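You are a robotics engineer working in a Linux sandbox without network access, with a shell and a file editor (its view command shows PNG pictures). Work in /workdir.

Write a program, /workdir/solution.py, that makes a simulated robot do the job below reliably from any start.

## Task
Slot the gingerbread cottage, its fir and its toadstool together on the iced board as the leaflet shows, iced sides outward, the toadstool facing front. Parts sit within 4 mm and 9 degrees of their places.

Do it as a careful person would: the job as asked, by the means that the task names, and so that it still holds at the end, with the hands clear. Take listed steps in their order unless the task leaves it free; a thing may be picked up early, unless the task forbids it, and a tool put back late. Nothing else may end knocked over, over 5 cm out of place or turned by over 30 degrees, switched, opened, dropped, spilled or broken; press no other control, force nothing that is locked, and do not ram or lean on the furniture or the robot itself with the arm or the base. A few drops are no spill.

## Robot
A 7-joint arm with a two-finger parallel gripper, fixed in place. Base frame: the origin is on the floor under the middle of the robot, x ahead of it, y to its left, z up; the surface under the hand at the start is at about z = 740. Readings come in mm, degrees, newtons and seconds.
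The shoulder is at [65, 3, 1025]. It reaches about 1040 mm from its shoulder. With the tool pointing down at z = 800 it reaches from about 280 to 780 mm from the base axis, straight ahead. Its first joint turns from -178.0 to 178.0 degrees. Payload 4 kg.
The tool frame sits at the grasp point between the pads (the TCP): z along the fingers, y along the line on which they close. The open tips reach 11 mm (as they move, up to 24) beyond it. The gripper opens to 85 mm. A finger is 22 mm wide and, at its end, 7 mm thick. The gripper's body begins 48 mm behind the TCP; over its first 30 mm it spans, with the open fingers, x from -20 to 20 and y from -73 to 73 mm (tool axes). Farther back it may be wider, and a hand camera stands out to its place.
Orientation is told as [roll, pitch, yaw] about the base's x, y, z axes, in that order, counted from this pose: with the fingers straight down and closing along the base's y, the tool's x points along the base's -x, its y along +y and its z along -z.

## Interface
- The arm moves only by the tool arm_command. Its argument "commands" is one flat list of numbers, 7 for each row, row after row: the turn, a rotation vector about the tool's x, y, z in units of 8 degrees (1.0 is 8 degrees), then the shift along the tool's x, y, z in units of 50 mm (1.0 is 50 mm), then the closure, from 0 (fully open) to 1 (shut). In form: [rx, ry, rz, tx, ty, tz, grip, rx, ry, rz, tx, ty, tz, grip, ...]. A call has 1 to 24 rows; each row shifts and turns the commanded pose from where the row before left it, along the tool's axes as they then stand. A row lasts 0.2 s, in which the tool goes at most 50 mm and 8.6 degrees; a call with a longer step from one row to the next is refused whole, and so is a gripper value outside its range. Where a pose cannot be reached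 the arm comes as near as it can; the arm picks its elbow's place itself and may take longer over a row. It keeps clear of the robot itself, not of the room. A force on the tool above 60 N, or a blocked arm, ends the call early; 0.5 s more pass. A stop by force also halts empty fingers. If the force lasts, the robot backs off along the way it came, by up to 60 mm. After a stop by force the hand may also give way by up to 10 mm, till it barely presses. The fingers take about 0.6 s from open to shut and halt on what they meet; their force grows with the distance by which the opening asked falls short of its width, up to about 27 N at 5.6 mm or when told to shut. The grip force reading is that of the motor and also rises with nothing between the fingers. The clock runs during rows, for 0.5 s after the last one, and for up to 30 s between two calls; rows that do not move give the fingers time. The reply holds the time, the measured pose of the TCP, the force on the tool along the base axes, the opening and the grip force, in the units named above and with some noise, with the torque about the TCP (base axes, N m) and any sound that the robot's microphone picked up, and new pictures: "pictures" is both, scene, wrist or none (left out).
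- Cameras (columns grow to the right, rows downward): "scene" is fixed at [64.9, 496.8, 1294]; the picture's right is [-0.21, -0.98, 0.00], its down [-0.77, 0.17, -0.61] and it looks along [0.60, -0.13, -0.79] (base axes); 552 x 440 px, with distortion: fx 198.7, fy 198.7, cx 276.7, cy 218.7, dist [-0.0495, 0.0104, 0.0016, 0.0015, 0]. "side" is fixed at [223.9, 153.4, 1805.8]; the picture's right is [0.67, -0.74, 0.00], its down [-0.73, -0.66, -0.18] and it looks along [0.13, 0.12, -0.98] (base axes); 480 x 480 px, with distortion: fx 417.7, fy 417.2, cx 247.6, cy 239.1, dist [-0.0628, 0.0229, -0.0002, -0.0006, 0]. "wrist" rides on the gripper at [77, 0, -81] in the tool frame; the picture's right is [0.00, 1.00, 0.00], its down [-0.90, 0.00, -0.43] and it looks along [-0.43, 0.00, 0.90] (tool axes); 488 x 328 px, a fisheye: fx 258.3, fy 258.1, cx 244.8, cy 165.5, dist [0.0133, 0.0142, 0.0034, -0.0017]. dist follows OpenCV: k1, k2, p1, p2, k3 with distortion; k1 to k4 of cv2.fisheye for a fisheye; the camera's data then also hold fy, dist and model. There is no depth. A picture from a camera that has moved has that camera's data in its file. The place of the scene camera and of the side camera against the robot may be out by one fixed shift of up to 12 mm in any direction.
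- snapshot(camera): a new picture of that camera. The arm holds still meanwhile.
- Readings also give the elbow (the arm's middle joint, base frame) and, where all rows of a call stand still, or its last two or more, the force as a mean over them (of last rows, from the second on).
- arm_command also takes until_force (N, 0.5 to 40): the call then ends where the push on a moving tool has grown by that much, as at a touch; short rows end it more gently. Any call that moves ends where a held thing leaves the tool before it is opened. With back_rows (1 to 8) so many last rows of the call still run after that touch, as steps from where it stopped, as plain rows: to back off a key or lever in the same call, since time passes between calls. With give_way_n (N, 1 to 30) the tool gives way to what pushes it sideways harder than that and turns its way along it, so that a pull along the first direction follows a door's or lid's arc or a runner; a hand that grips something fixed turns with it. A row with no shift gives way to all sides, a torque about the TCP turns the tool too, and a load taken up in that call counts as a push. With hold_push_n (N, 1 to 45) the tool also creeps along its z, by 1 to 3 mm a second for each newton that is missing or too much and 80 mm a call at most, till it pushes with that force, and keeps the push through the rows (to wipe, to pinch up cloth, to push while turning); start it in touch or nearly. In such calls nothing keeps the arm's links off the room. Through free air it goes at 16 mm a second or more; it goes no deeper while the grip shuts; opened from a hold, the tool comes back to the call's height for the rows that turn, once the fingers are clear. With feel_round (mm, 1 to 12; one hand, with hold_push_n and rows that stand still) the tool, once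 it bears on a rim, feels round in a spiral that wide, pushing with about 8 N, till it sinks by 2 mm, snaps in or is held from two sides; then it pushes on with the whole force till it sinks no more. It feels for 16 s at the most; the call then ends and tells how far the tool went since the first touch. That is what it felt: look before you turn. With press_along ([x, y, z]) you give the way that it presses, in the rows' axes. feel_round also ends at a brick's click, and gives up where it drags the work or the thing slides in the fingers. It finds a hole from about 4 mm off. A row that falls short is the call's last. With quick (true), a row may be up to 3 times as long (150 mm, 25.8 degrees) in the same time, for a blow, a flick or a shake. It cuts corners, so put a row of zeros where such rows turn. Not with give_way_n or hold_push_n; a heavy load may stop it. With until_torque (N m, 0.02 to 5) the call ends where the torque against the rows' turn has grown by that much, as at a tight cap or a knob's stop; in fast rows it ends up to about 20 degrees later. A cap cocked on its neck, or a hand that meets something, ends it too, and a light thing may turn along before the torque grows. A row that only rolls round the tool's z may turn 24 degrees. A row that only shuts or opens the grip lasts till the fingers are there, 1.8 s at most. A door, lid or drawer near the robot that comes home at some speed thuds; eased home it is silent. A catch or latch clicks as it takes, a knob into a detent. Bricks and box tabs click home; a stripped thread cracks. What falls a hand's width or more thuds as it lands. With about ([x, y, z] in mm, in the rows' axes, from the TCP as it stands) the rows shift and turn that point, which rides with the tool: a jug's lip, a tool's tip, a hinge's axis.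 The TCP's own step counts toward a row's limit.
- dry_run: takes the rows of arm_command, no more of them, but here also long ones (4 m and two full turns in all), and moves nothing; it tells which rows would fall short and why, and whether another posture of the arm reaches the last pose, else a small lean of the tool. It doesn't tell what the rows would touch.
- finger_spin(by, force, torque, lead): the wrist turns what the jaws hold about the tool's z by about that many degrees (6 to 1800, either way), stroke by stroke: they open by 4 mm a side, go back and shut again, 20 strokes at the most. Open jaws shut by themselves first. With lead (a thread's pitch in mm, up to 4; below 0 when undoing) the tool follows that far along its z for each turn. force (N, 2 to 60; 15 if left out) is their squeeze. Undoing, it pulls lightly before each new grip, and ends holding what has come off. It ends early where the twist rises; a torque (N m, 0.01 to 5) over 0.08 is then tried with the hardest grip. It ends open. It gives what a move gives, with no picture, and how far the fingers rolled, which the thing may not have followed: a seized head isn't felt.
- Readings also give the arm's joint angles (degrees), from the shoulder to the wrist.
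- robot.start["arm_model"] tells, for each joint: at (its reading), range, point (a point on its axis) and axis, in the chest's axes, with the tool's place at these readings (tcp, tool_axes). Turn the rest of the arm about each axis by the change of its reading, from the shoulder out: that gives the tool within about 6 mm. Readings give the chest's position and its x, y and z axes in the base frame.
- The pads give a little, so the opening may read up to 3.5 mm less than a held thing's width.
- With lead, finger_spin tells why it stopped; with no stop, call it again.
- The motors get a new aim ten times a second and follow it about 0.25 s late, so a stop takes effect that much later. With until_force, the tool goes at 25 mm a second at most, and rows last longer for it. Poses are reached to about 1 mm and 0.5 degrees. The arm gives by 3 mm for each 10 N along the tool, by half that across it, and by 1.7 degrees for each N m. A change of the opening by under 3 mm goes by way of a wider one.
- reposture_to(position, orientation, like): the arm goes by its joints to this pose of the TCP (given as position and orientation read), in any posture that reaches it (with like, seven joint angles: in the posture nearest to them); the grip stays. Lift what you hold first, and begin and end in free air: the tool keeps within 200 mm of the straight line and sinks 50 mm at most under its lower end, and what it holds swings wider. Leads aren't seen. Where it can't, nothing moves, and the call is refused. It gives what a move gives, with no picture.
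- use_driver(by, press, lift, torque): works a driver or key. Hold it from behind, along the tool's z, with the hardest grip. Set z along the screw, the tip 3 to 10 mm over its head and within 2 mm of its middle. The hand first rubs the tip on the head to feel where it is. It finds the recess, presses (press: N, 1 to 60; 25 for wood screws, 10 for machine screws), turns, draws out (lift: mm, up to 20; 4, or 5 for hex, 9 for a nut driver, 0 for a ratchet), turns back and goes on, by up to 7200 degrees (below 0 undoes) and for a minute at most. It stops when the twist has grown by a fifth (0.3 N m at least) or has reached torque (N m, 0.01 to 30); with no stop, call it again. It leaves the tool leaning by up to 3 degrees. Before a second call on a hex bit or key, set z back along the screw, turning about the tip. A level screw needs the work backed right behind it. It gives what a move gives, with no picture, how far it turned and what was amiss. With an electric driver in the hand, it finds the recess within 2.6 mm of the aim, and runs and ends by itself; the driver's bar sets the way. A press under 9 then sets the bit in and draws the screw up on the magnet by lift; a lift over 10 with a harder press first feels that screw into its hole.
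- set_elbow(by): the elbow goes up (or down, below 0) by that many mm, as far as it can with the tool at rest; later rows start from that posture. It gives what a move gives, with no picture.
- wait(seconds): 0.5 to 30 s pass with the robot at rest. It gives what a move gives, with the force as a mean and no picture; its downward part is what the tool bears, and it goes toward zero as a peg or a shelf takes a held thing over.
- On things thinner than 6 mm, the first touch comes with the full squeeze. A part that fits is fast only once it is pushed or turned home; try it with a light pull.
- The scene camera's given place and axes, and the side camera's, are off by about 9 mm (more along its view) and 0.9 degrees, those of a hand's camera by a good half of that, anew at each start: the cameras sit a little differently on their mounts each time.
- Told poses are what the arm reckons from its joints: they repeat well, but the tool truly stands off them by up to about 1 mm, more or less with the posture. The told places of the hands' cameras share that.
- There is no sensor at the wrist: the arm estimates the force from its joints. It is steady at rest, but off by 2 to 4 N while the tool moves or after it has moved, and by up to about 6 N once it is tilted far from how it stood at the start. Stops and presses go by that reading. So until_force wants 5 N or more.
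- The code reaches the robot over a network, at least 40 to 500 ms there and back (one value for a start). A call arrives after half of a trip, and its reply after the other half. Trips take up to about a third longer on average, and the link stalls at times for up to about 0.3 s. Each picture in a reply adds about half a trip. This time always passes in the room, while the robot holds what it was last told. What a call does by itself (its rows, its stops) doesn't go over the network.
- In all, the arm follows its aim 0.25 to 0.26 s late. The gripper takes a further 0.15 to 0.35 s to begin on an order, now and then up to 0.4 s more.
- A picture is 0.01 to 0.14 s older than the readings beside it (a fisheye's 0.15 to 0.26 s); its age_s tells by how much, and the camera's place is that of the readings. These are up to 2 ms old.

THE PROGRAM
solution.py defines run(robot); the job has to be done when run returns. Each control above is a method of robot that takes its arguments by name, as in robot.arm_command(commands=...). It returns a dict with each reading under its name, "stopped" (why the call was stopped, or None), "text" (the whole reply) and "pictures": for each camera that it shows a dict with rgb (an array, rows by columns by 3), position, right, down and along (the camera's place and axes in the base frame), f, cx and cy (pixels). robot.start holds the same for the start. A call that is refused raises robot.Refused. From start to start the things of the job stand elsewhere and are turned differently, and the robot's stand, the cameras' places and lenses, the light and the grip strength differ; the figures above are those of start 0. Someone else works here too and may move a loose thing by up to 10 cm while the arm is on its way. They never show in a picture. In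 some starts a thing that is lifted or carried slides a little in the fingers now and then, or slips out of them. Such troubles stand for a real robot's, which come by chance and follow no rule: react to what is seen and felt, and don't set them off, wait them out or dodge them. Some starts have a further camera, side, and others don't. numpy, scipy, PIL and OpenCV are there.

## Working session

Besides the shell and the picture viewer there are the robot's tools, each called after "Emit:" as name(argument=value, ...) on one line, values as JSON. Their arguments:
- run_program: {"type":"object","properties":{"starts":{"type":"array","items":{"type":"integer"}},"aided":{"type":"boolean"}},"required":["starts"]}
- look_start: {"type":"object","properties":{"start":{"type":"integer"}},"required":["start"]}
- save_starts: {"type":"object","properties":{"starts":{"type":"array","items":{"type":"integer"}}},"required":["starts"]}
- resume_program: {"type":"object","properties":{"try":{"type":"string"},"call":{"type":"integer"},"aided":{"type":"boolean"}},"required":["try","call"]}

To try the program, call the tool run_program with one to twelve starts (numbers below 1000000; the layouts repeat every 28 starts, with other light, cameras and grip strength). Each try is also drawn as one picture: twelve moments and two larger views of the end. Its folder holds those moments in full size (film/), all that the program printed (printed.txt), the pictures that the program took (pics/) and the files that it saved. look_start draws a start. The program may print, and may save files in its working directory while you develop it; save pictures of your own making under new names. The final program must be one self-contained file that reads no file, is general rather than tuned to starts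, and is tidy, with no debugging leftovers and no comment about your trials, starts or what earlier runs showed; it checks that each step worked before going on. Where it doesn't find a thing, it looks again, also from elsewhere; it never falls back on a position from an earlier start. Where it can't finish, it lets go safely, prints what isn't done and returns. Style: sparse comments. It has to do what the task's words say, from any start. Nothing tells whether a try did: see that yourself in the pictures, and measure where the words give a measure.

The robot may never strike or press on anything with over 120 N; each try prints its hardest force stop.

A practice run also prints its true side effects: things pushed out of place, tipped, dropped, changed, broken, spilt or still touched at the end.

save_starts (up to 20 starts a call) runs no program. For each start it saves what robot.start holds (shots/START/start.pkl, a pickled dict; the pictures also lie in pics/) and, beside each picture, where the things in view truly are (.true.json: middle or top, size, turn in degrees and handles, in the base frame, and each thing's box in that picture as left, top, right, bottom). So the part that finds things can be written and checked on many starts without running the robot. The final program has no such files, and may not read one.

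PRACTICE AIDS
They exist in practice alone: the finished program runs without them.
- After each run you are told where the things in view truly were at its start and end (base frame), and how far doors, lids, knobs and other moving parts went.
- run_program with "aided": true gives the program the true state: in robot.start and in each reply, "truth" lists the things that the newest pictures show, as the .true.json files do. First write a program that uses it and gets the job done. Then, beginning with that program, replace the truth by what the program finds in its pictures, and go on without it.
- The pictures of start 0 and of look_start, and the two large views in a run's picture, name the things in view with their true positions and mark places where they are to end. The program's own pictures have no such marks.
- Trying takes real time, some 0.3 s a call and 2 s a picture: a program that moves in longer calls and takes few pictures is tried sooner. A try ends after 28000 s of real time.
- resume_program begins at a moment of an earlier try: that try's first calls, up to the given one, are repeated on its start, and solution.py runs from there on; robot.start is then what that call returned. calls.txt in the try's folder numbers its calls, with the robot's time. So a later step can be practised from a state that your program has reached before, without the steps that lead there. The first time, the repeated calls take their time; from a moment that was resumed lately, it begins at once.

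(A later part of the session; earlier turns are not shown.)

```bash
cd /workdir; cat src/p3_shapes.py src/p4_view.py
```

```text
# ---------------------------------------------------------------- shapes

def mirrored(half):
    half = np.array(half, float)
    return np.vstack([half, half[::-1][half[::-1, 0] > 0] * [-1, 1]])


def rectangle(length, width, x=0.0, y=0.0):
    return mirrored([(length / 2, -width / 2), (length / 2, width / 2)]) + [x, y]


class Plate:
    """An anticlockwise outline in x and y, drawn out along z. Its iced side is +z."""

    def __init__(self, name, outline, z=(-3.5, 3.5), holes=(), colour="baked"):
        self.name, self.outline, self.holes, self.colour = name, outline, holes, colour
        self.low, self.high = np.r_[outline.min(0), z[0]], np.r_[outline.max(0), z[1]]
        self.middle = (self.low + self.high) / 2
        solid = np.zeros((4 * np.ptp(outline, axis=0)[::-1]).astype(int) + 161, np.uint8)
        cv2.fillPoly(solid, [np.round(4 * (p - self.low[:2]) + 80).astype(np.int32) for p in (outline, *holes)], 1)
        self.field = (ndimage.distance_transform_edt(1 - solid) - ndimage.distance_transform_edt(solid)) / 4
        self.samples = self.sample_edges(max(2.0, norm(self.high - self.low) / 60))

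    def sample_edges(self, spacing):
        """Per point: place, direction, and normal and extent of both faces that meet there."""
        rows, depth = [], self.high[2] - self.low[2]
        for polygon in (self.outline, *(hole[::-1] for hole in self.holes)):
            corners = np.c_[polygon, np.zeros(len(polygon))]
            for before, a, b in zip(np.roll(corners, 1, 0), corners, np.roll(corners, -1, 0)):
                out, out_before = unit(np.cross(b - a, UP)), unit(np.cross(a - before, UP))
                count = max(1, round(norm(b - a) / spacing))
                for t, (z, side) in itertools.product((np.arange(count) + 0.5) / count,
                                                      ((self.high[2], 1), (self.low[2], -1))):
                    rows.append((a + t * (b - a) + z * UP, unit(b - a), out, side * UP, -side * depth * UP, -25 * out))
                if angle(out, out_before) > 18:
                    for t in np.linspace(0.25, 0.75, max(4, round(depth / spacing / 2))):
                        rows.append((a + (self.low[2] + t * depth) * UP, UP, out, out_before, b - a, before - a))
        return np.array(rows).transpose(1, 0, 2)

    def edges(self, eye):
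        """Points, directions and outward signs of the edges that stand out as seen from the eye."""
        points, along, first, second, first_extent, second_extent = self.samples
        sight = eye - points
        across = unit(np.cross(along, sight))
        faces = [(normal * sight).sum(1) > 0 for normal in (first, second)]
        extents = [(extent * across).sum(1) / norm(sight, axis=1) for extent in (first_extent, second_extent)]
        outline = faces[0] ^ faces[1]
        crease = faces[0] & faces[1] & (np.minimum(*np.abs(extents)) > 0.011)
        keep, outward = outline | crease, -np.sign(extents[0] + extents[1]) * outline
        if self.colour == "white":
            keep, outward = second[:, 2] > 0.5, -np.sign(extents[1])
        return points[keep], along[keep], outward[keep]

    def flat_distance(self, points):
        """Distance outside the outline, negative within it."""
        index = np.round(4 * (points[..., :2] - self.low[:2]) + 80).astype(int)
        inner = np.clip(index, 0, np.array(self.field.shape[::-1]) - 1)
        return self.field[inner[..., 1], inner[..., 0]] + norm(index - inner, axis=-1) / 4

    def distance(self, points):
        gaps = np.stack([self.flat_distance(points), abs(points[..., 2] - self.middle[2]) - self.high[2] + self.middle[2]])
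        return np.minimum(gaps.max(0), 0) + norm(np.maximum(gaps, 0), axis=0)

    def hides(self, points, eye):
        ray = unit(eye - points) + 1e-9
        ends = (np.stack([self.low + 0.3, self.high - 0.3])[:, None] - points) / ray
        enter, leave = np.maximum(ends.min(0).max(1), 0.5), ends.max(0).min(1)
        hit = enter < leave
        depths = np.linspace(enter[hit], leave[hit], 24)
        hit[hit] = (self.flat_distance(points[hit] + depths[..., None] * ray[hit]) < -0.55).any(0)
        return hit


class Roll(Plate):
    """A cylinder along x."""

    def edges(self, eye):
        half, radius = self.high[:2]
        axis = np.array([1.0, 0, 0])
        facing = unit(eye * [0, 1, 1])
        side = np.cross(axis, facing)
        rows = [(x * axis + s * radius * side, axis, s) for x in np.linspace(3 - half, half - 3, 30) for s in (-1, 1)]
        for s, a in itertools.product((-1, 1), np.linspace(-0.6, 0.6, 7)):
            rim = facing * (1 if s * eye[0] < half else -1)
            point = s * half * axis + radius * (np.cos(a) * rim + np.sin(a) * side)
            along = np.cos(a) * side - np.sin(a) * rim
            rows.append((point, along, np.sign(s * np.cross(along, eye - point)[0])))
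        return [np.array(column) for column in zip(*rows)]


class Panel(Plate):
    """A plate with a gumdrop on the middle of its iced side."""
    GUMDROP = np.array([0, 0, 11.5])

    def distance(self, points):
        return np.minimum(super().distance(points), norm(points - self.GUMDROP, axis=-1) - 8)


def rack(name, width):
    slots = [(x + dx, y) for x in (75, 25) for dx, y in ((4.1, 20), (4.1, 10), (-4.1, 10), (-4.1, 20))]
    return Plate(name, mirrored([(93, 0), (93, 20), *slots]), (-width / 2, width / 2), colour="wood")


WALL = Plate("wall", mirrored([(60, 0), (60, 57.5), (56, 70), (45.3, 70), (44.4, 67), (44.4, 39.3), (35.6, 39.3),
                               (35.6, 67), (34.7, 70)]))
GABLE = Plate("gable", mirrored([(35.6, 0), (35.6, 32), (44.4, 32), (44.4, 0), (57.5, 0), (57.5, 30), (62.7, 39.6),
                                 (72.2, 50.5), (67.1, 54), (60.8, 47.9), (0, 99)]))
SHORT_FIR = Plate("short fir", mirrored([(13, 0), (13, 22.4), (34, 22.4), (16, 47), (27.4, 46.4), (11.4, 74),
                                         (5.2, 74), (4.4, 70), (4.4, 43)]), colour="fir")
POINTED_FIR = Plate("pointed fir", mirrored([(4.4, 36), (4.4, 0), (13, 0), (13, 12.2), (34, 12.2), (16, 37), (27.5, 36.5),
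                                             (10.6, 59.3), (20.4, 58.6), (2, 90)]), colour="fir")
TOADSTOOL = Plate("toadstool", mirrored([(13, 0), (13, 34.7), *[(26 * np.cos(a), 34.7 + 23.5 * np.sin(a))
                                                                for a in np.radians(np.arange(0, 90, 12))]]))
ROOF = Panel("roof panel", rectangle(78, 124))
WAFER = Roll("wafer roll", rectangle(120, 12), (-6, 6), colour="wafer")
BOARD = Plate("board", rectangle(260, 170), (-16, 0), colour="white",
              holes=[rectangle(8.2, 122, -85, 0), rectangle(8.2, 122, -5, 0),
                     rectangle(28, 8.2, 85, 35), rectangle(28, 8.2, 85, -50)])
LEAFLET = Plate("leaflet", rectangle(420, 297, 0, 148.5), (-2, 0), colour="paper")
LONG_RACK, SHORT_RACK = rack("long rack", 100), rack("short rack", 70)

TABLE = 740.0
RACK_SLOTS = [frame(x, 10, pitch=-90) for x in (-75, -25, 25, 75)]
RACKED = {LONG_RACK: (WALL, WALL, GABLE, GABLE), SHORT_RACK: (None, TOADSTOOL, SHORT_FIR, POINTED_FIR)}


class Thing:
    """A shape at a pose. Its base is the rack or the board that it stands in, if any."""

    def __init__(self, shape, pose, base=None):
        self.shape, self.pose, self.base = shape, pose, base

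    @property
    def middle(self):
        return apply(self.pose, self.shape.middle)

    @property
    def points(self):
        return apply(self.pose, self.shape.samples[0])

    def hides(self, points, eye):
        back = inv(self.pose)
        return self.shape.hides(apply(back, points), apply(back, eye))

    def distance(self, points):
        return self.shape.distance(apply(inv(self.pose), points))


# ---------------------------------------------------------------- pictures

CAMERA = frame(77, 0, -81, pitch=-25.6)
PICTURE = CAMERA @ frame(yaw=90)


def fingertip(opening):
    """How far the tips reach beyond the grasp point."""
    return np.sqrt(57.15 ** 2 - (opening / 2 - 4.9) ** 2) - 32.7


def finger_blocks(opening):
    """Corners of convex blocks round the fingers and their links, in the tool frame."""
    y, z = opening / 2, fingertip(opening)
    blocks = [[(11, y, z), (11, y + 7, z), (11, y, z - 38), (11, y + 9, z - 38)],
              [(8, y + 7, z - 1), (9, y + 13, z - 4), (9, y + 15, z - 38), (9, y + 7, z - 38)],
              [(14, y + 2, z - 38), (14, y + 15, z - 34), (15, y + 31, z - 45), (15, y + 33, z - 56), (14, y + 2, z - 56)],
              [(19, y + 1, z - 43), (19, y + 8, z - 38), (19, y + 15, z - 43), (19, 21, -75), (19, 5, -75)],
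              [(12, y + 20, z - 50), (12, y + 33, z - 50), (12, 68, -70), (12, 68, -90), (12, 5, -90)],
              [(25, 0, -66), (25, 40, -66), (38, 40, -95), (38, 0, -95)]]
    return [np.array([(sx * bx, sy * by, bz) for bx, by, bz in block for sx in (-1, 1)])
            for block in blocks for sy in (-1, 1)]


def sample(image, pixels, border=0.0, how=cv2.INTER_LINEAR):
    flat = pixels.reshape(-1, 2).astype(np.float32)
    padded = np.zeros((len(flat) // 1024 + 1, 1024, 2), np.float32)
    padded.reshape(-1, 2)[:len(flat)] = flat
    values = cv2.remap(image, padded, None, how, borderValue=border)
    return values.reshape(-1, *image.shape[2:])[:len(flat)].reshape(*pixels.shape[:-1], *image.shape[2:])


class View:
    """A picture of the wrist camera. All views share `mount`, which corrects its told place, and the colour `cast`."""

    def __init__(self, picture, tool, opening, mount, cast):
        self.rgb, self.tool, self.opening, self.mount, self.cast = picture["rgb"], tool, opening, mount, cast
        self.labels = None
        self.focal = np.array([picture["f"], picture["fy"]])
        self.centre = np.array([picture["cx"], picture["cy"]])
        self.lens = np.r_[picture["dist"][::-1], 1]
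        self.mask_fingers()

    @property
    def pose(self):
        return self.tool @ PICTURE @ from_twist(self.mount)

    def mask_fingers(self):
        hidden = np.zeros(self.rgb.shape[:2], np.uint8)
        for block in finger_blocks(self.opening):
            pixels = self.project(apply(self.tool, np.linspace(block[:, None], block, 4).reshape(-1, 3)))
            cv2.fillConvexPoly(hidden, cv2.convexHull(np.round(pixels).astype(np.int32)), 1)
        margin = 7 if self.mount.any() else 31
        self.clear = 1 - cv2.dilate(hidden, np.ones((margin, margin), np.uint8))
        self.clear[:2] = self.clear[-2:] = self.clear[:, :2] = self.clear[:, -2:] = 0

    def project(self, points):
        local = apply(inv(self.pose), points)
        radius = norm(local[..., :2], axis=-1) + 1e-9
        theta = np.arctan2(radius, local[..., 2])
        scale = theta * np.polyval(self.lens, np.minimum(theta, 1.4) ** 2) / radius
        return local[..., :2] * scale[..., None] * self.focal + self.centre

    def shows(self, pixels):
        return sample(self.clear, pixels, how=cv2.INTER_NEAREST) > 0


# ---------------------------------------------------------------- fitting edges

class Edges:
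    """A thing's visible edges in one view, with the picture's contrast across them."""
    STEP = 0.5

    def __init__(self, thing, view, others, reach):
        self.view, eye = view, view.pose[:3, 3]
        local, along, outward = thing.shape.edges(apply(inv(thing.pose), eye))
        points = apply(thing.pose, local)
        pixels = view.project(points)
        tangent = view.project(apply(thing.pose, local + 0.5 * along)) - pixels
        keep = view.shows(pixels) & (norm(tangent, axis=1) * norm(points - eye, axis=1) > 0.04 * view.focal[0])
        for other in [thing] + [o for o in others if o is not thing]:
            keep[keep] = ~other.hides(points[keep], eye)
        self.local, self.pixels, self.outward, tangent = local[keep], pixels[keep], outward[keep], unit(tangent[keep])
        self.normal = tangent[:, ::-1] * [-1, 1]
        count = int(reach / self.STEP) + 3
        self.offsets = self.STEP * np.arange(-count, count + 1)
        line = self.pixels[:, None] + self.offsets[:, None] * self.normal[:, None]
        image = view.rgb.astype(np.float32)
        colours = sum(sample(image, line + t * tangent[:, None], how=cv2.INTER_CUBIC) for t in (-1, 0, 1)) / 3
        slope = ndimage.gaussian_filter1d(colours, 1.0, axis=1, order=1, mode="nearest") / self.STEP
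        if thing.shape.colour == "white":
            self.contrast = np.maximum(-slope[..., 2] * self.outward[:, None], 0)
        else:
            self.contrast = np.sqrt(slope.mean(2) ** 2 + 3 * slope.var(2))
        self.contrast *= view.shows(line)

    def shift(self, pose):
        """How far the edges lie across themselves, in pixels, with the thing at this pose."""
        return ((self.view.project(apply(pose, self.local)) - self.pixels) * self.normal).sum(1)

    def peaks(self, expected, spread):
        """Offset and weight of the likeliest edge of the picture near each expected offset."""
        left, mid, right = self.contrast[:, :-2], self.contrast[:, 1:-1], self.contrast[:, 2:]
        near = np.exp(-0.5 * ((self.offsets[1:-1] - expected[:, None]) / spread) ** 2)
        merit = (mid >= left) * (mid > right) * (left * right > 0) * mid * near
        pick = np.arange(len(merit)), merit.argmax(1)
        left, mid, right = left[pick], mid[pick], right[pick]
        offset = np.clip((right - left) / (4 * mid - 2 * left - 2 * right + 1e-6), -0.5, 0.5)
        return self.offsets[1:-1][pick[1]] + self.STEP * offset, (merit[pick] > 0.5) * mid ** 2 / (mid ** 2 + 36)


def moved(pose, twist, pivot):
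    return pose @ pivot @ from_twist(twist) @ inv(pivot)


def snap_to_edges(thing, views, others, spread, pivot):
    """Tries many poses within the spread and takes the one with most contrast along the edges."""
    size = norm(thing.shape.high - thing.shape.low) / 2
    nearest = min(norm(thing.middle - view.pose[:3, 3]) for view in views)
    reach = min(45, (norm(spread[:3]) + np.radians(norm(spread[3:])) * size) * views[0].focal[0] / nearest)
    edges = [Edges(thing, view, others, reach) for view in views]
    rates = np.vstack([np.stack([e.shift(moved(thing.pose, 0.1 * d, pivot)) * 10 for d in np.diag(spread)], 1)
                       for e in edges]) / Edges.STEP
    if len(rates) < 8:
        return
    skip = len(rates) // 500 + 1
    rates, contrast = rates[::skip], np.vstack([e.contrast for e in edges])[::skip]
    contrast = contrast / (contrast + 12)
    contrast -= ndimage.gaussian_filter1d(contrast, 8, axis=1)
    rows, centre = np.arange(len(rates)), contrast.shape[1] // 2
    random = np.random.default_rng(0)
    trials = np.vstack([np.zeros(6), random.uniform(-1, 1, (3000, 6))])
    for blur, jitter in ((2.5, 0.12), (1.5, 0.05), (0.7, 0.02), (0.3, 0)):
        index = np.clip(np.round(trials @ rates.T).astype(int) + centre, 0, 2 * centre)
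        merit = ndimage.gaussian_filter1d(contrast, blur, axis=1)[rows, index].mean(1)
        best = trials[np.argsort(0.004 * (trials ** 2) @ (spread > 0) - merit)[:20]]
        trials = np.vstack([best, np.repeat(best, 30, 0) + random.normal(0, jitter, (600, 6))])
    thing.pose = moved(thing.pose, best[0] * spread, pivot)


def fit(thing, views, others, spread, pivot=None, search=True):
    """Moves the thing onto its edges in the views, by a twist of about `spread` round the pivot.

    Returns the share of its visible edges that the pictures bear out.
    """
    spread = np.array(spread, float)
    pivot = np.eye(4) if pivot is None else pivot
    start = thing.pose
    if search:
        snap_to_edges(thing, views, others, spread, pivot)
    edges = [e for e in (Edges(thing, view, others, 6) for view in views) if len(e.local)]
    if sum(len(e.local) for e in edges) < 12:
        return 0.0
    scale = np.r_[spread, 0.15]
    state = np.r_[to_twist(inv(start @ pivot) @ thing.pose @ pivot), 0] / np.maximum(scale, 1e-6) * (scale > 0)

    def shifts(x):
        pose = moved(start, (x * scale)[:6], pivot)
        return [e.shift(pose) + x[6] * scale[6] * e.outward for e in edges]

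    for tolerance in (2.0, 1.5, 1.0, 0.7, 0.5, 0.5):
        expected = shifts(state)
        found, weight = np.hstack([e.peaks(s, tolerance + 0.5) for e, s in zip(edges, expected)])
        expected = np.concatenate(expected)
        rates = np.stack([np.concatenate(shifts(state + 0.01 * d)) - expected for d in np.eye(7)], 1) * 100
        miss = found - expected
        pull = rates.T * weight / (1 + (miss / tolerance) ** 2) ** 2
        state = state + np.linalg.solve(pull @ rates + np.eye(7), pull @ miss - state)
    thing.pose = moved(start, (state * scale)[:6], pivot)
    return float(np.mean((abs(miss) < 0.9) * np.minimum(1, 2 * weight)))


def calibrate(board, views, others, mount):
    """Finds the camera's true mounting, and the board's pose, from the board's edges. False if they disagree."""
    start = board.pose
    state = np.r_[mount, np.zeros(5)]
    scale = np.array([5, 5, 5, 0.6, 0.6, 0.6, 10, 10, 3, 5, 0.2])

    def put(x):
        mount[:] = x[:6]
        board.pose = start @ frame(*x[6:9], yaw=x[9])

    marks = []
    for view in views:
        single = Thing(BOARD, start)
        if fit(single, [view], others, [16, 16, 10, 0.7, 0.7, 4]) > 0.5:
            edges = Edges(single, view, others, 3)
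            marks.append((edges, *edges.peaks(np.zeros(len(edges.local)), 1.0)))

    def misses(x):
        put(x)
        return np.concatenate([(e.shift(board.pose) + x[10] * e.outward - found) * weight
                               for e, found, weight in marks] + [0.3 * x / scale])

    if len(marks) < 4:
        return False
    state = least_squares(misses, state, loss="soft_l1", f_scale=0.3, x_scale=scale).x
    print('calibrate', len(marks), state, np.mean(abs(misses(state)) < 0.6))  # DEV
    return np.mean(abs(misses(state)) < 0.6) > 0.88
```

```bash
cd /workdir; cat src/p5_find.py src/p6_scene.py
```

```text
# ---------------------------------------------------------------- finding by colour

# Logarithms of red over green and of green over blue, counted from the table's.
TINTS = {"table": (0.0, 0.0), "white": (0.09, -0.08), "floor": (0.21, 0.02), "wood": (0.21, 0.15),
         "baked": (0.42, 0.23), "red": (0.78, -0.02), "green": (-0.12, 0.34)}
WARM = ("wood", "baked", "red", "green")
GROUND = ("table", "white")
CELL = 3.0


def tint(rgb):
    level = np.log(cv2.GaussianBlur(rgb.astype(np.float32), (0, 0), 0.8) + 4)
    return level[..., :2] - level[..., 1:]


def table_tint(views):
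    tints = np.vstack([tint(view.rgb)[view.clear > 0][::7] for view in views])
    green = tints[:, 1] - tints[:, 0]
    mode = np.median(tints[green > np.percentile(green, 88)], 0)
    for _ in range(8):
        mode = tints[norm(tints - mode, axis=1) < 0.05].mean(0)
    return mode


def colour_mask(view, colours):
    if view.labels is None:
        view.labels = norm((tint(view.rgb) - view.cast)[:, :, None] - list(TINTS.values()), axis=3).argmin(2)
    return np.isin(list(TINTS), colours).astype(np.float32)[view.labels]


def colour_votes(views, points, colours, others=()):
    """In how many views each point has one of the colours, and in how many it shows."""
    votes, seen = np.zeros((2, *points.shape[:-1]), np.float32)
    for view in views:
        pixels = view.project(points)
        shown = view.shows(pixels)
        for other in others:
            shown &= ~other.hides(points, view.pose[:3, 3])
        votes += shown * sample(colour_mask(view, colours), pixels)
        seen += shown
    return votes, seen


def grid(span, z, cell=CELL):
    ticks = cell * np.arange(-int(span / cell), int(span / cell) + 1)
    return np.dstack([*np.meshgrid(ticks, ticks), np.full((len(ticks),) * 2, z)])


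def section(things, z, inner, outer):
    """The points at this height that lie between two distances from the things."""
    points = grid(260, z, CELL / 2).reshape(-1, 3)
    distance = np.min([thing.distance(points) for thing in things], 0)
    return points[(inner < distance) & (distance < outer)]


def search(views, layers, centre, span, count=6):
    """The level poses round the centre at which layers of points (points, colours, weight) match best."""
    layers = [(points, colours, weight / sum(layer[2] for layer in layers)) for points, colours, weight in layers]
    maps = []
    for points, colours, _ in layers:
        votes, seen = colour_votes(views, grid(span + 140, points[0, 2]) + [*centre[:2], 0], colours)
        maps.append((votes + 0.04) / (seen + 0.1))
    scores = []
    for yaw in range(0, 360, 5):
        score = 0
        for (points, _, weight), colour_map in zip(layers, maps):
            cells = np.round(apply(frame(yaw=yaw), points)[:, :2] / CELL).astype(int)
            half = abs(cells).max()
            kernel = np.zeros((2 * half + 1,) * 2, np.float32)
            np.add.at(kernel, tuple(cells.T[::-1] + half), weight / len(cells))
            score = score + cv2.filter2D(colour_map, -1, kernel, borderType=cv2.BORDER_CONSTANT)
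        scores.append(score)
    places = grid(span + 140, 0)
    best, yaws, found = np.max(scores, 0) * (norm(places, axis=2) < span), 5 * np.argmax(scores, 0), []
    for _ in range(count):
        index = np.unravel_index(best.argmax(), best.shape)
        found.append((best[index], frame(*places[index][:2] + centre[:2], yaw=yaws[index])))
        best[norm(places - places[index], axis=2) < 30] = 0
    return found


def signature(things):
    """The layers of colour by which a thing, with what stands on it, is known from above."""
    shape, z = things[0].shape, things[0].middle[2]
    if shape is LEAFLET:
        return [(section(things, TABLE + 15, -9, 3), "white", 1), (section(things, TABLE + 70, -9, 3), "white", 0.5),
                (np.array([(x, -12, TABLE) for x in range(-210, 211, 3)]), "table", 1),
                (np.array([(x, y, TABLE + 20) for x in (-222, 222) for y in range(26)]), "table", 1)]
    top = UP * (0.3 if shape is WAFER else 1) * (things[0].points[:, 2].max() - z)
    inside = section(things[:1], z, -99, -1.5) + top
    ring = section(things[:1], z, *((5, 15) if shape is BOARD else (3, 9))) + top
    layers = [(inside, {BOARD: "white", WAFER: "wood"}.get(shape, WARM), 1),
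              (ring, "table" if shape is BOARD else GROUND, 1)]
    if shape is ROOF:
        layers.append((grid(4, z + 13, 1).reshape(-1, 3), "red", 0.5))
    if shape is SHORT_RACK:
        layers.append((inside, ("wood", "green"), 0.5))
    if len(things) > 1:
        layers.append((section(things[1:], z + 45, -99, 0), ("baked", "red", "green"), len(things) / 4))
    return [layer for layer in layers if len(layer[0])]


# ---------------------------------------------------------------- the scene

SURE = 0.62


@functools.lru_cache
def hand_spheres(opening):
    """Centres in the tool frame and radii of spheres that cover the fingers, the hand and its camera."""
    fingers = np.vstack([np.linspace(block[:, None], block, 7).reshape(-1, 3) for block in finger_blocks(opening)])
    fingers = fingers[np.unique(np.round(fingers / 7), axis=0, return_index=True)[1]]
    fingers = np.vstack([fingers, *finger_blocks(opening)])
    body = [(82, 0, -92, 33), (50, 0, -120, 33), (55, 25, -160, 22), (55, -25, -160, 22)]
    body += [(0, 0, z, 48) for z in range(-130, -330, -30)]
    spheres = np.vstack([np.c_[fingers, np.zeros(len(fingers))], body])
    return spheres[:, :3], spheres[:, 3]


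def level_fit(thing, views, others, shift, turn, lift=0.3, tilt=0.2, search=True):
    """Fits a thing that can shift along the table and turn about the vertical."""
    pivot = inv(thing.pose) @ frame(*thing.pose[:3, 3])
    return fit(thing, views, others, [shift, shift, lift, tilt, tilt, turn], pivot, search)


class Scene:
    """Knows where things are, keeps that up to date by looking, and moves the hand among them."""

    def __init__(self, arm):
        self.arm = arm
        self.mount, self.cast = np.zeros(6), np.zeros(2)
        self.things, self.overview = [], []
        self.board = self.held = self.grip = None

    def on(self, base):
        return [thing for thing in self.things if thing.base is base]

    def clearance(self, tool, opening, things=None):
        """The least gap between the hand, with what it holds, and the things."""
        points, radii = hand_spheres(round(opening))
        if self.held:
            load = apply(inv(self.grip), self.held.shape.samples[0])
            points, radii = np.vstack([points, load]), np.r_[radii, np.zeros(len(load))]
        points = apply(tool, points)
        gap = min(40, (points[:, 2] - radii).min() - TABLE + 8)
        for thing in self.things if things is None else things:
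            near = norm(points - thing.middle, axis=1) - radii < gap + norm(thing.shape.high - thing.shape.middle)
            if near.any() and thing is not self.held:
                margin = 15 if thing.shape is LEAFLET else 0
                gap = min(gap, (thing.distance(points[near]) - radii[near]).min() - margin)
        return gap

    def go(self, goal):
        """Takes the lowest way to the goal that keeps clear of everything."""
        arm = self.arm
        needed = min(20, *(self.clearance(pose, arm.opening) - 2 for pose in (arm.aim, goal)))
        best = -np.inf, None
        for height in (0, 160, 220, 280, 340, 400):
            route = arm.route(goal, TABLE + height)
            halves = [a @ from_twist(to_twist(inv(a) @ b) / 2) for a, b in zip([arm.aim] + route, route)]
            gap = min(self.clearance(pose, arm.opening) for pose in route + halves)
            if gap > best[0] + 1:
                best = gap, route
            if gap >= needed:
                break
        if best[0] < needed: print('      tight route', best[0], needed)  # DEV
        if not arm.move(*best[1], goal, goal):
            raise Trouble("the arm was held up on its way")

    def look(self):
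        picture = self.arm.robot.snapshot(camera="wrist")["pictures"]["wrist"]
        if self.held:
            self.held.pose = self.arm.pose @ inv(self.grip)
        _dev_look(self)  # DEV
        return View(picture, self.arm.pose, self.arm.width, self.mount, self.cast)

    def look_at(self, target, yaws, elevation, distance):
        """A view of the target, from as near to one of these sides as the arm comfortably gets."""
        options = []
        for yaw, aside, slope, farther in itertools.product(yaws, range(-180, 180, 15), range(45, 100, 8), (0, 40, 90)):
            tool = (frame(*target, yaw=yaw + aside) @ DOWN @ frame(pitch=slope - 90)
                    @ frame(z=-distance - farther) @ inv(CAMERA))
            options.append(((aside / 40) ** 2 + ((slope - elevation) / 15) ** 2 + farther / 40, tool))
        best = np.inf, None
        for cost, tool in sorted(options, key=lambda option: option[0]):
            if cost < best[0]:
                near = self.arm.within_reach(tool)
                cost += self.arm.strain(near) + (norm(near - tool) / 40) ** 2
                cost += abs(self.arm.polar(near)[3] - self.arm.polar(self.arm.aim)[3]) / 400
            if cost < best[0]:
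                cost += 3 * max(0, 30 - self.clearance(near, self.arm.opening))
            if cost < best[0]:
                best = cost, near
        self.go(best[1])
        return self.look()

    def look_round(self, target, distance=330, start=0):
        bearing = heading(target - self.arm.shoulder)
        return [self.look_at(target, [bearing + start + yaw], 78, distance) for yaw in (80, 180, 280)]

    def sweep(self, shift=0):
        """Views of all of the table that is within reach."""
        arm, views = self.arm, []
        for radius, twist, bearings in ((560, 90, (90, 60, 30, 0, -30)), (380, -90, (-40, -5, 30, 65))):
            for bearing in bearings:
                self.go(arm.from_polar(bearing + shift, radius, TABLE + 350, -twist if shift else twist) @ frame(pitch=12))
                views.append(self.look())
        return views

    def find(self, views, groups, centre, span):
        """The best match in the views for one of the groups of things, which are given round the origin."""
        best = 0, None
        for group in groups:
            shape = group[0].shape
            found = search(views, signature(group), centre, span)
            for (score, place), turn in itertools.product(found, (0, 180) if shape is BOARD or group[1:] else (0,)):
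                things = [Thing(t.shape, place @ frame(yaw=turn) @ t.pose) for t in group]
                first, start = things[0], things[0].pose
                core = (first.points + first.middle) / 2
                if score < found[0][0] - 0.15 or any(np.mean(t.distance(core) < 0) > 0.3 for t in self.things):
                    continue
                near = sorted(views, key=lambda view: -view.shows(view.project(first.points)).mean()
                              / norm(first.middle - view.pose[:3, 3]))[:3]
                others = self.things + things
                if self.mount.any():
                    match = level_fit(first, near, others, 8, 5, *((7, 8) if shape is WAFER else (1, 0.5)))
                else:
                    match = level_fit(first, near[:1], others, 20, 5, 18, 0.7)
                print('   find', shape.name, first.middle, round(score, 2), round(match, 2))  # DEV
                if score > 0.5 and (match > 0.45 or shape is LEAFLET) and score + match > best[0]:
                    best = score + match, [first.pose] + [first.pose @ inv(start) @ t.pose for t in things[1:]]
        return best[1]

    def discover(self, *groups):
        """Finds a thing anywhere on the table, if need be in a new sweep."""
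        for shift in (0, 15, -15):
            if shift:
                self.overview = self.sweep(shift)
            poses = self.find(self.overview, groups, self.arm.from_polar(30, 380, 0, 0)[:3, 3], 720)
            if poses:
                self.things.append(Thing(groups[0][0].shape, poses[0]))
                return self.things[-1]
        raise Trouble(f"the {groups[0][0].shape.name} is nowhere to be seen")

    def survey(self):
        arm = self.arm
        arm.move(raised(arm.aim, max(0, TABLE + 350 - arm.aim[2, 3])))
        arm.straighten(arm.from_polar(arm.polar(arm.aim)[0], 400, TABLE + 350, 90))
        self.overview = self.sweep()
        self.cast[:] = table_tint(self.overview)
        self.board = self.discover([Thing(BOARD, frame(z=TABLE + 16))])
        leaflet = self.find(self.overview, [[Thing(LEAFLET, frame(z=TABLE, roll=62))]], self.board.middle, 400)
        self.things += [Thing(LEAFLET, pose) for pose in leaflet or ()]
        self.calibrate()
        racks = []
        for shape, fill in ((SHORT_RACK, ()), (LONG_RACK, RACK_SLOTS)):
            pose = frame(z=TABLE) @ UPRIGHT
            racks.append(self.discover([Thing(shape, pose)] + [Thing(WALL, pose @ slot) for slot in fill]))
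        for shape in (ROOF, ROOF):
            self.discover(*lying(shape))
        for rack in racks:
            self.take_stock(rack)
        self.discover(*lying(WAFER))

    def calibrate(self):
        for attempt in range(3):
            middle = self.board.pose[:3, 3]
            bearing = heading(middle - self.arm.shoulder) + 180 + 10 * attempt
            views = [self.look_at(middle + apply(frame(yaw=bearing + yaw), [0, aside, 0]), [bearing + yaw], slope, distance)
                     for yaw, slope, distance, aside in ((-100, 61, 210, 70), (-50, 85, 280, -70), (0, 53, 260, 0),
                                                         (50, 85, 210, 70), (100, 61, 280, -70), (90, 69, 190, 0))]
            if calibrate(self.board, views, self.things, self.mount):
                for view in self.overview:
                    view.mask_fingers()
                return
            self.mount[:] = 0
            self.find_again(self.board)
        raise Trouble("the pictures of the board do not agree")

    def take_stock(self, rack):
        """Finds which part stands in which slot of a rack, and which way its icing faces."""
        for attempt in range(3):
            along = heading(rack.pose[:3, 0]) + 15 * attempt
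            views = [self.look_at(rack.middle + 30 * UP, [along + yaw, along - yaw], slope, 240)
                     for yaw, slope in ((40, 53), (90, 77), (140, 53))]
            trials = {}
            for slot, shape in itertools.product(range(4), set(RACKED[rack.shape]) - {None}):
                part = Thing(shape, rack.pose @ RACK_SLOTS[slot], rack)
                trials[slot, shape] = fit(part, views, [rack], [6, 0.5, 3, 3, 2, 0.3]), part
            order = max(itertools.permutations(RACKED[rack.shape]),
                        key=lambda shapes: sum(trials[key][0] for key in enumerate(shapes) if key[1]))
            parts = [trials[key][1] for key in enumerate(order) if key[1]]
            matches = [fit(part, views, parts + [rack], [3, 0.5, 2, 3, 1, 0.3]) for part in parts]
            print('stock', {(k[0], k[1].name): round(v[0], 2) for k, v in trials.items()}, np.array(matches))  # DEV
            if min(matches) > SURE:
                self.things += parts
                level_fit(rack, views, parts, 3, 2)
                for part in parts:
                    self.face_icing(part, views)
                return
            self.find_again(rack)
        raise Trouble(f"the parts in the {rack.shape.name} cannot be made out")

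    def face_icing(self, part, views):
        """Turns the part's frame so that its z points out of the side that shows icing."""
        face = grid(100, 3.6).reshape(-1, 3)
        face = face[part.shape.flat_distance(face) < -4]
        sides, iced = (part.pose, part.pose @ frame(pitch=180)), []
        for pose in sides:
            facing = [view for view in views if angle(pose[:3, 2], view.pose[:3, 3] - part.middle) < 76]
            plain, seen = colour_votes(facing, apply(pose, face), "baked", self.things)
            iced.append((seen.sum() - plain.sum() + 6) / (seen.sum() + 40))
        print('   icing', part.shape.name, np.array(iced), round(angle(sides[int(np.argmax(iced))][:3, 2], self.arm.shoulder - part.middle)))  # DEV
        part.pose = sides[int(np.argmax(iced))]

    def find_again(self, thing):
        """Looks for a thing that has left its place: near it, and then everywhere."""
        members = [thing] + self.on(thing)
        groups = [[Thing(t.shape, frame(*-thing.middle[:2]) @ t.pose) for t in members]]
        if thing.shape not in (BOARD, *RACKED):
            groups = groups[:thing.shape not in (ROOF, WAFER)] + lying(thing.shape)
        centre = np.r_[thing.middle[:2], TABLE]
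        for span in (160, 720):
            views = self.look_round(centre) if span < 200 else self.sweep()
            everything, self.things = self.things, [t for t in self.things if t not in members]
            poses = self.find(views, groups, centre, span)
            self.things = everything
            if poses:
                for member, pose in zip(members, poses):
                    member.pose = pose
                thing.base = None
                return
        raise Trouble(f"the {thing.shape.name} is nowhere to be seen")

    def refit_base(self, base, views, shift=3.0, turn=1.5):
        """Corrects the pose of a rack or the board, and with it what stands in it. False if it is not there."""
        trial = Thing(base.shape, base.pose)
        match = level_fit(trial, views, [t for t in self.things if t is not base], shift, turn, 0.4, 0.15)
        print('      base', base.shape.name, round(match, 2), to_twist(inv(base.pose) @ trial.pose))  # DEV
        if match > SURE:
            for thing in self.on(base) + [base]:
                thing.pose = trial.pose @ inv(base.pose) @ thing.pose
        return match > SURE

    def refit(self, part, views, play=1.0):
        """Corrects the pose of a part. False if it is not there."""
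        spread = {ROOF: [4, 4, 1, 1.5, 1.5, 4], WAFER: [5, 5, 3, 0, 4, 4]}.get(part.shape, [3, 1, 2, 4, 2, 1])
        trial = Thing(part.shape, part.pose)
        match = fit(trial, views, [t for t in self.things if t is not part], play * np.array(spread))
        print('      refit', part.shape.name, len(views), round(match, 2), to_twist(inv(part.pose) @ trial.pose))  # DEV
        if match > SURE:
            part.pose = trial.pose
        return match > SURE

    def examine(self, part):
        """Measures the pose of a part from two sides, and follows it if it has moved. Returns the views."""
        for attempt in range(4):
            along = heading(part.pose[:3, 0]) + 10 * attempt
            views = [self.look_at(part.middle, [along + yaw, along + yaw + 180], 61, 190) for yaw in (55, -35)]
            if part.base and not self.refit_base(part.base, views) and not self.refit(part, views):
                self.find_again(part.base)
            elif self.refit(part, views) or self.refit(part, views, 4):
                return views
            else:
                self.find_again(part)
        raise Trouble(f"the {part.shape.name} cannot be made out")


def lying(shape):
    """The ways in which a loose part can lie on the table or on the board."""
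    sides = (0,) if shape in (ROOF, WAFER) else (0, 180)
    return [[Thing(shape, frame(z=level + shape.high[2], roll=roll) @ frame(*-shape.middle))]
            for level in (TABLE, TABLE + 16) for roll in sides[:1]]
```

```bash
cd /workdir; cat src/p7_task.py; cat dev/wrap.py build.sh dev/brief.py
```

```text
# ---------------------------------------------------------------- building

# Places in the board's frame: the slots for the fir and the toadstool lie toward +x, the front is -y.
COTTAGE = frame(x=-45)
PLACES = {
    WALL: [COTTAGE @ frame(yaw=yaw) @ frame(y=-40, z=-10) @ UPRIGHT for yaw in (-90, 90)],
    GABLE: [COTTAGE @ frame(yaw=yaw) @ frame(y=-40) @ UPRIGHT for yaw in (0, 180)],
    ROOF: [COTTAGE @ frame(yaw=yaw) @ frame(33.2, 0, 75.7, pitch=40) for yaw in (0, 180)],
    WAFER: [COTTAGE @ frame(z=106, yaw=90)],
    SHORT_FIR: [frame(85, 35, -10) @ UPRIGHT],
    POINTED_FIR: [frame(85, 35, 0, yaw=90) @ UPRIGHT],
    TOADSTOOL: [frame(85, -50, -10) @ UPRIGHT],
}
# How far above its place a part meets the slot that takes it.
ENTRY = {WALL: 10, GABLE: 30, ROOF: 8, WAFER: 3, SHORT_FIR: 10, POINTED_FIR: 33, TOADSTOOL: 10}
# Heights on a standing part at which the pads may take it, best first.
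PINCH = {WALL: (59,), GABLE: (77, 84), SHORT_FIR: (49, 59), POINTED_FIR: (78,), TOADSTOOL: (42,)}
ASIDE = {GABLE: 32, SHORT_FIR: 25, POINTED_FIR: -20}
WIDTH = {ROOF: 16.0, WAFER: 12.0}


def half_turns(shape):
    """The turns that leave a part looking the same."""
    turn = frame(yaw=180) if shape in (ROOF, WAFER) else frame(pitch=180) if shape.colour == "fir" else None
    return [np.eye(4)] + ([] if turn is None else [turn])


def grips(part):
    """Ways to hold a part: a cost, and the tool's pose in the part's frame."""
    shape = part.shape
    for yaw, tilt in itertools.product((0, 180), (0, -10, 10, -20, 20, -30, 30)):
        corner = 11 * abs(np.sin(np.radians(tilt)))
        if shape is ROOF:
            spots = [(0, frame(*Panel.GUMDROP), 6 - corner)] if abs(tilt) <= 20 else []
        elif shape is WAFER:
            spots = [(abs(x) / 10 + abs(tilt), frame(x), 4 - corner) for x in (0, -15, 15, -30, 30) if abs(tilt) <= 10]
        else:
            spots = [(rank, frame(y=y) @ inv(UPRIGHT), 11 - corner * (shape is POINTED_FIR))
                     for rank, y in enumerate(PINCH[shape])]
        for cost, spot, bite in spots:
            yield (cost + (tilt / 15) ** 2,
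                   spot @ frame(yaw=yaw) @ DOWN @ frame(pitch=tilt) @ frame(z=bite - fingertip(WIDTH.get(shape, 7))))


class Builder:
    def __init__(self, robot):
        self.arm = Arm(robot)
        self.scene = Scene(self.arm)
        self.placed = {}

    def effort(self, tool, opening, things, rise):
        strain = max(self.arm.strain(pose) for pose in (tool, tool @ frame(z=-rise)))
        gap = self.scene.clearance(tool, opening, things)
        return strain + (angle(tool[:3, 2], -UP) / 20) ** 2 + max(0, 8 - gap) / 2 + 15 * max(0, 1 - gap)

    def plan(self, part, goals):
        """The easiest grip and goal, and by how much the part has to lean in its slot to be within reach."""
        others = [t for t in self.scene.things if t is not part]
        opening = WIDTH.get(part.shape, 7) + 13
        leans = (0, -2, 2, -4, 4, -5, 5, -6, 6, -7, 7) if part.base and part.base.shape in RACKED else (0,)
        options = []
        for cost, grip in grips(part):
            taking, lean = min((self.effort(part.pose @ frame(roll=lean) @ grip, opening, others, 14) + 3 * abs(lean), lean)
                               for lean in leans)
            for (key, goal), turn in itertools.product(goals.items(), half_turns(part.shape)):
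                putting = self.effort(goal @ turn @ grip, opening, others, 50)
                options.append((cost + taking + putting, grip, lean, key, turn))
        best = min(options, key=lambda option: option[0])
        print('   plan', round(best[0], 1), 'lean', best[2], best[3], 'pick', self.arm.polar(part.pose @ best[1]), 'put', self.arm.polar(goals[best[3]] @ best[4] @ best[1]))  # DEV
        return best[1:]

    def squeeze(self, width):
        """Shuts the fingers in one stroke to just under the width; a harder grip would break the part."""
        arm, opening = self.arm, self.arm.opening
        for short in (0.6, 0.6, 0.65, 0.65, 0.7, 0.7, 0.75, 0.8):
            arm.set_opening(width - short)
            force = arm.state["grip_force"]
            arm.move(arm.aim)
            print('      squeeze', width - short, arm.width, force, arm.state['grip_force'])  # DEV
            if force + arm.state["grip_force"] > 3.3 and abs(arm.width - width) < 1.6:
                return True
            arm.set_opening(opening)
        return False

    def pick(self, part, goals):
        """Takes the part up. Returns the key of the goal that the grip is meant for, and the part's turn there."""
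        arm, scene = self.arm, self.scene
        width = WIDTH.get(part.shape, 7.0)
        views = scene.examine(part)
        grip, lean, key, turn = self.plan(part, goals)
        above = frame(z=-45 if part.shape in PINCH else -30)
        arm.opening = width + 13 + 2.5 * abs(lean)
        scene.go(arm.within_reach(part.pose @ frame(roll=lean) @ grip @ above))
        view = scene.look()
        if not (scene.refit(part, [view], 0.5) and scene.refit(part, views + [view], 0.5)):
            raise Trouble(f"the {part.shape.name} has moved")
        tool = part.pose @ frame(roll=lean) @ grip
        outline = apply(inv(grip), part.shape.samples[0])
        arm.settle(arm.within_reach(tool @ above), outline, 0.5)
        if not arm.move(tool @ frame(z=-20), tool, tool, step=10, until_force=8):
            raise Trouble(f"the fingers met something at the {part.shape.name}")
        scene.look()  # DEV
        offset = to_twist(inv(part.pose @ frame(roll=lean)) @ arm.pose @ inv(grip))
        if not self.squeeze(width):
            raise Trouble(f"the fingers got no hold of the {part.shape.name}")
        kept = [1, 1, 0, 0, 0, 1] if part.shape in PINCH else [1, 0, 1, 0, 1, 1]
        print('      offset', offset, 'force', arm.state['ft_force'])  # DEV
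        scene.held, scene.grip, part.base = part, from_twist(offset * kept) @ grip, None
        out = (part.pose @ frame(roll=lean))[:3, 1] if part.shape in PINCH else UP
        arm.move(frame(*14 * out) @ tool, step=4)
        arm.move(arm.within_reach(frame(*60 * out) @ tool), step=20)
        return key, turn

    def gauge(self, view):
        """Measures how the held part sits in the fingers."""
        scene, part = self.scene, self.scene.held
        if self.arm.state["grip_force"] < 0.7:
            raise Trouble(f"the {part.shape.name} slipped out of the fingers")
        pads = scene.grip @ frame(z=14)
        trial = Thing(part.shape, part.pose)
        spread = [0.1, 0.5, 0.1, 0.4, 0.1, 0.4] if part.shape in PINCH else [1.5, 0.5, 1, 3, 5, 5]
        match = fit(trial, [view], [t for t in scene.things if t is not part], spread, pads)
        print('      gauge', round(match, 2), to_twist(inv(part.pose @ pads) @ trial.pose @ pads), self.arm.width, self.arm.state['grip_force'])  # DEV
        wide = Thing(part.shape, part.pose); m2 = fit(wide, [view], [t for t in scene.things if t is not part], np.maximum(spread, [6, 0, 6, 0, 10, 0]), pads)  # DEV
        print('       wide', round(m2, 2), to_twist(inv(part.pose @ pads) @ wide.pose @ pads))  # DEV
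        if match > SURE:
            scene.grip, part.pose = inv(trial.pose) @ self.arm.pose, trial.pose

    def lower(self, seat, way, entry):
        """Lowers the held part in small steps. Returns the height over its seat at which it met resistance."""
        arm, pushes = self.arm, []
        heights = np.arange(entry + 2, max(entry - 8, 1), -1.5)
        for height in np.r_[heights, np.linspace(heights[-1], 0.5, int(np.ceil(heights[-1] / 2.5)) + 1)[1:]]:
            pose = frame(*height * way) @ seat
            arm.move(pose, pose, pose)
            pushes.append(np.dot(arm.state["ft_force"], way))
            print('        h %.1f' % height, arm.state['ft_force'], arm.state['grip_force'], to_twist(inv(pose) @ arm.pose))  # DEV
            if len(pushes) > 3 and min(pushes[-2:]) - np.mean(pushes[:2]) > 1.5:
                return height
        return 0.0

    def put(self, place):
        """Sets the held part into its place on the board and lets go."""
        arm, scene, part = self.arm, self.scene, self.scene.held
        entry, standing = ENTRY[part.shape], part.shape in PINCH
        outline = part.shape.samples[0]
        for along, across in ((0, 0), (0, 0), (0, 0.5), (0, -0.5), (1.2, 0), (-1.2, 0)):
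            for _ in range(3):
                goal = scene.board.pose @ place
                way = goal[:3, 2] if part.shape is ROOF else UP
                scene.go(frame(*way * (entry + 45)) @ goal @ frame(z=standing * ASIDE.get(part.shape, -25)) @ scene.grip)
                view = scene.look()
                self.gauge(view)
                if scene.refit_base(scene.board, [view]):
                    break
                scene.find_again(scene.board)
            goal = scene.board.pose @ place
            over = frame(*way * (entry + 3.5))
            arm.move(frame(*way * (entry + 45)) @ goal @ scene.grip, *[over @ goal @ scene.grip] * 3, step=12)
            scene.refit_base(scene.board, [scene.look()], 1.5, 0.7)
            nudge = frame(along, 0, across) if standing else frame(x=-0.8 * (part.shape is ROOF))
            seat = scene.board.pose @ place @ nudge @ scene.grip
            arm.settle(over @ seat, apply(inv(scene.grip), outline[outline[:, 1] < 1]), 0.17 if standing else 0.4)
            left = self.lower(seat, way, entry)
            scene.look()  # DEV
            if left < 2.5:
                break
            print('   BLOCKED', left)  # DEV
            arm.move(frame(*way * (entry + 45)) @ seat, step=12)
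        else:
            raise Trouble(f"the {part.shape.name} does not go into its place")
        self.let_go()
        part.pose, part.base = scene.board.pose @ place, scene.board

    def let_go(self):
        arm, scene = self.arm, self.scene
        arm.set_opening(WIDTH.get(scene.held.shape, 7) + 11)
        scene.held.pose, scene.held = arm.pose @ inv(scene.grip), None
        arm.move(arm.within_reach(arm.aim @ frame(z=-50)), step=15)
        arm.opening = 85.0

    def misfit(self, part, place):
        """How far a part is from a place, in mm and degrees."""
        goal = self.scene.board.pose @ place
        shift = norm(part.middle - apply(goal, part.shape.middle))
        if part.shape is WAFER:
            return shift, min(angle(part.pose[:3, 0], side * goal[:3, 0]) for side in (-1, 1))
        return shift, min(norm(to_twist(inv(goal @ turn) @ part.pose)[3:]) for turn in half_turns(part.shape))

    def fit_part(self, shape):
        scene = self.scene
        part = min((t for t in scene.things if t.shape is shape and t not in self.placed.values()),
                   key=lambda t: norm(t.middle - self.arm.shoulder))
        print('==', shape.name, 'call', _R.n)  # DEV
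        goals = {i: scene.board.pose @ place for i, place in enumerate(PLACES[shape]) if (shape, i) not in self.placed}
        key, turn = self.pick(part, goals)
        self.arm.move(self.arm.aim, self.arm.aim)
        self.gauge(scene.look())
        scene.grip = turn @ scene.grip
        self.put(PLACES[shape][key])
        scene.examine(part)
        print('   RESULT', shape.name, np.array(self.misfit(part, PLACES[shape][key])), to_twist(inv(scene.board.pose @ PLACES[shape][key]) @ part.pose))  # DEV
        self.placed[shape, key] = part

    def build(self):
        self.scene.survey()
        for shape, places in PLACES.items():
            for _ in places:
                self.fit_part(shape)


def run(robot):
    builder = Builder(robot)
    builder.build()


# ---- development wrapper
import sys as _sys, json as _json, time as _time, traceback as _tb
class _Robot:
    def __init__(s, r):
        s._r = r; s.start = r.start; s.Refused = r.Refused; s.n = 0; s.npic = 0; s.truth = {}; s.pics = []; s.last = r.start
        s.f = open('calls.log', 'w')
    def __getattr__(s, name):
        def call(**kw):
            s.n += 1
            r = getattr(s._r, name)(**kw)
            if 'position' in r: s.last = r
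            extra = [l for l in r['text'].split('\n') if l.split(':')[0] not in ('time','position','orientation','ft_force','moment','gripper_width','grip_force','joint angles','elbow','chest position','chest axes','taken','mean force','every row is in reach') and 'joints allow' not in l]
            if extra or r['stopped']: print('   !! call', s.n, name, extra, r['stopped'])
            print(s.n, name, len(kw.get('commands', [])) // 7, *[r.get(k) for k in ('time','position','orientation','ft_force','gripper_width','grip_force','joint angles') if k in r], extra or '', file=s.f, flush=True)
            if 'wrist' in r.get('pictures', {}):
                s.pics.append(dict(call=s.n, width=s.last['gripper_width'], position=s.last['position'], orientation=s.last['orientation'], truth=r.get('truth')))
            return r
        return call
_LOOKS = []
def _dev_look(scene):
    _LOOKS.append(dict(mount=scene.mount.tolist(), things=[(t.shape.name, t.pose.tolist(), t is scene.held) for t in scene.things]))
    print('      [pic %d call %d]' % (len(_LOOKS) - 1, _R.n))
_run = run
def run(robot):
    global _R
    out = _sys.stdout; _sys.stdout = open('out.txt', 'w', buffering=1)
    np.set_printoptions(suppress=True, precision=2, linewidth=200)
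    _R = _Robot(robot); t = _time.process_time()
    try: _run(_R)
    except Exception: print(_tb.format_exc()); print('EXC', file=out)
    print('cpu', round(_time.process_time() - t), 'pics', len(_R.pics))
    _json.dump(_LOOKS, open('looks.json', 'w'))
    _json.dump(_R.pics, open('pics.json', 'w')); _sys.stdout = out
#!/bin/bash
cd /workdir; cat src/p*.py "$@" dev/wrap.py > solution.py; python -m pyflakes solution.py 2>/dev/null; python -c "import ast;ast.parse(open('/workdir/solution.py').read())"
import sys,re,glob
f=glob.glob('/workdir/runs/'+sys.argv[1]+'/out.txt')[0]; secs=re.split(r'(?m)^(?===)',open(f).read())
pick=[int(x) for x in sys.argv[2].split(',')] if len(sys.argv)>2 and sys.argv[2]!='-' else range(1,len(secs))
drop=sys.argv[3] if len(sys.argv)>3 else 'find '
for k in pick:
    pic=''; hs=[]
    for l in secs[k].split('\n'):
        l=l.strip()
        if not l or re.search(drop,l): continue
        if l.startswith('[pic'): pic='#'+l.split()[1]+' '; continue
        if l.startswith('h '): hs.append(l.split()[1]+':'+l.split()[4].strip(']')); continue
        if hs: print(' '.join(hs)); hs=[]
        print(pic+re.sub(r'(?<![\d])0\.(?=\d)','.',re.sub(r' +',' ',l)).replace('[ ','[').replace(' ]',']')[:200]); pic=''
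```

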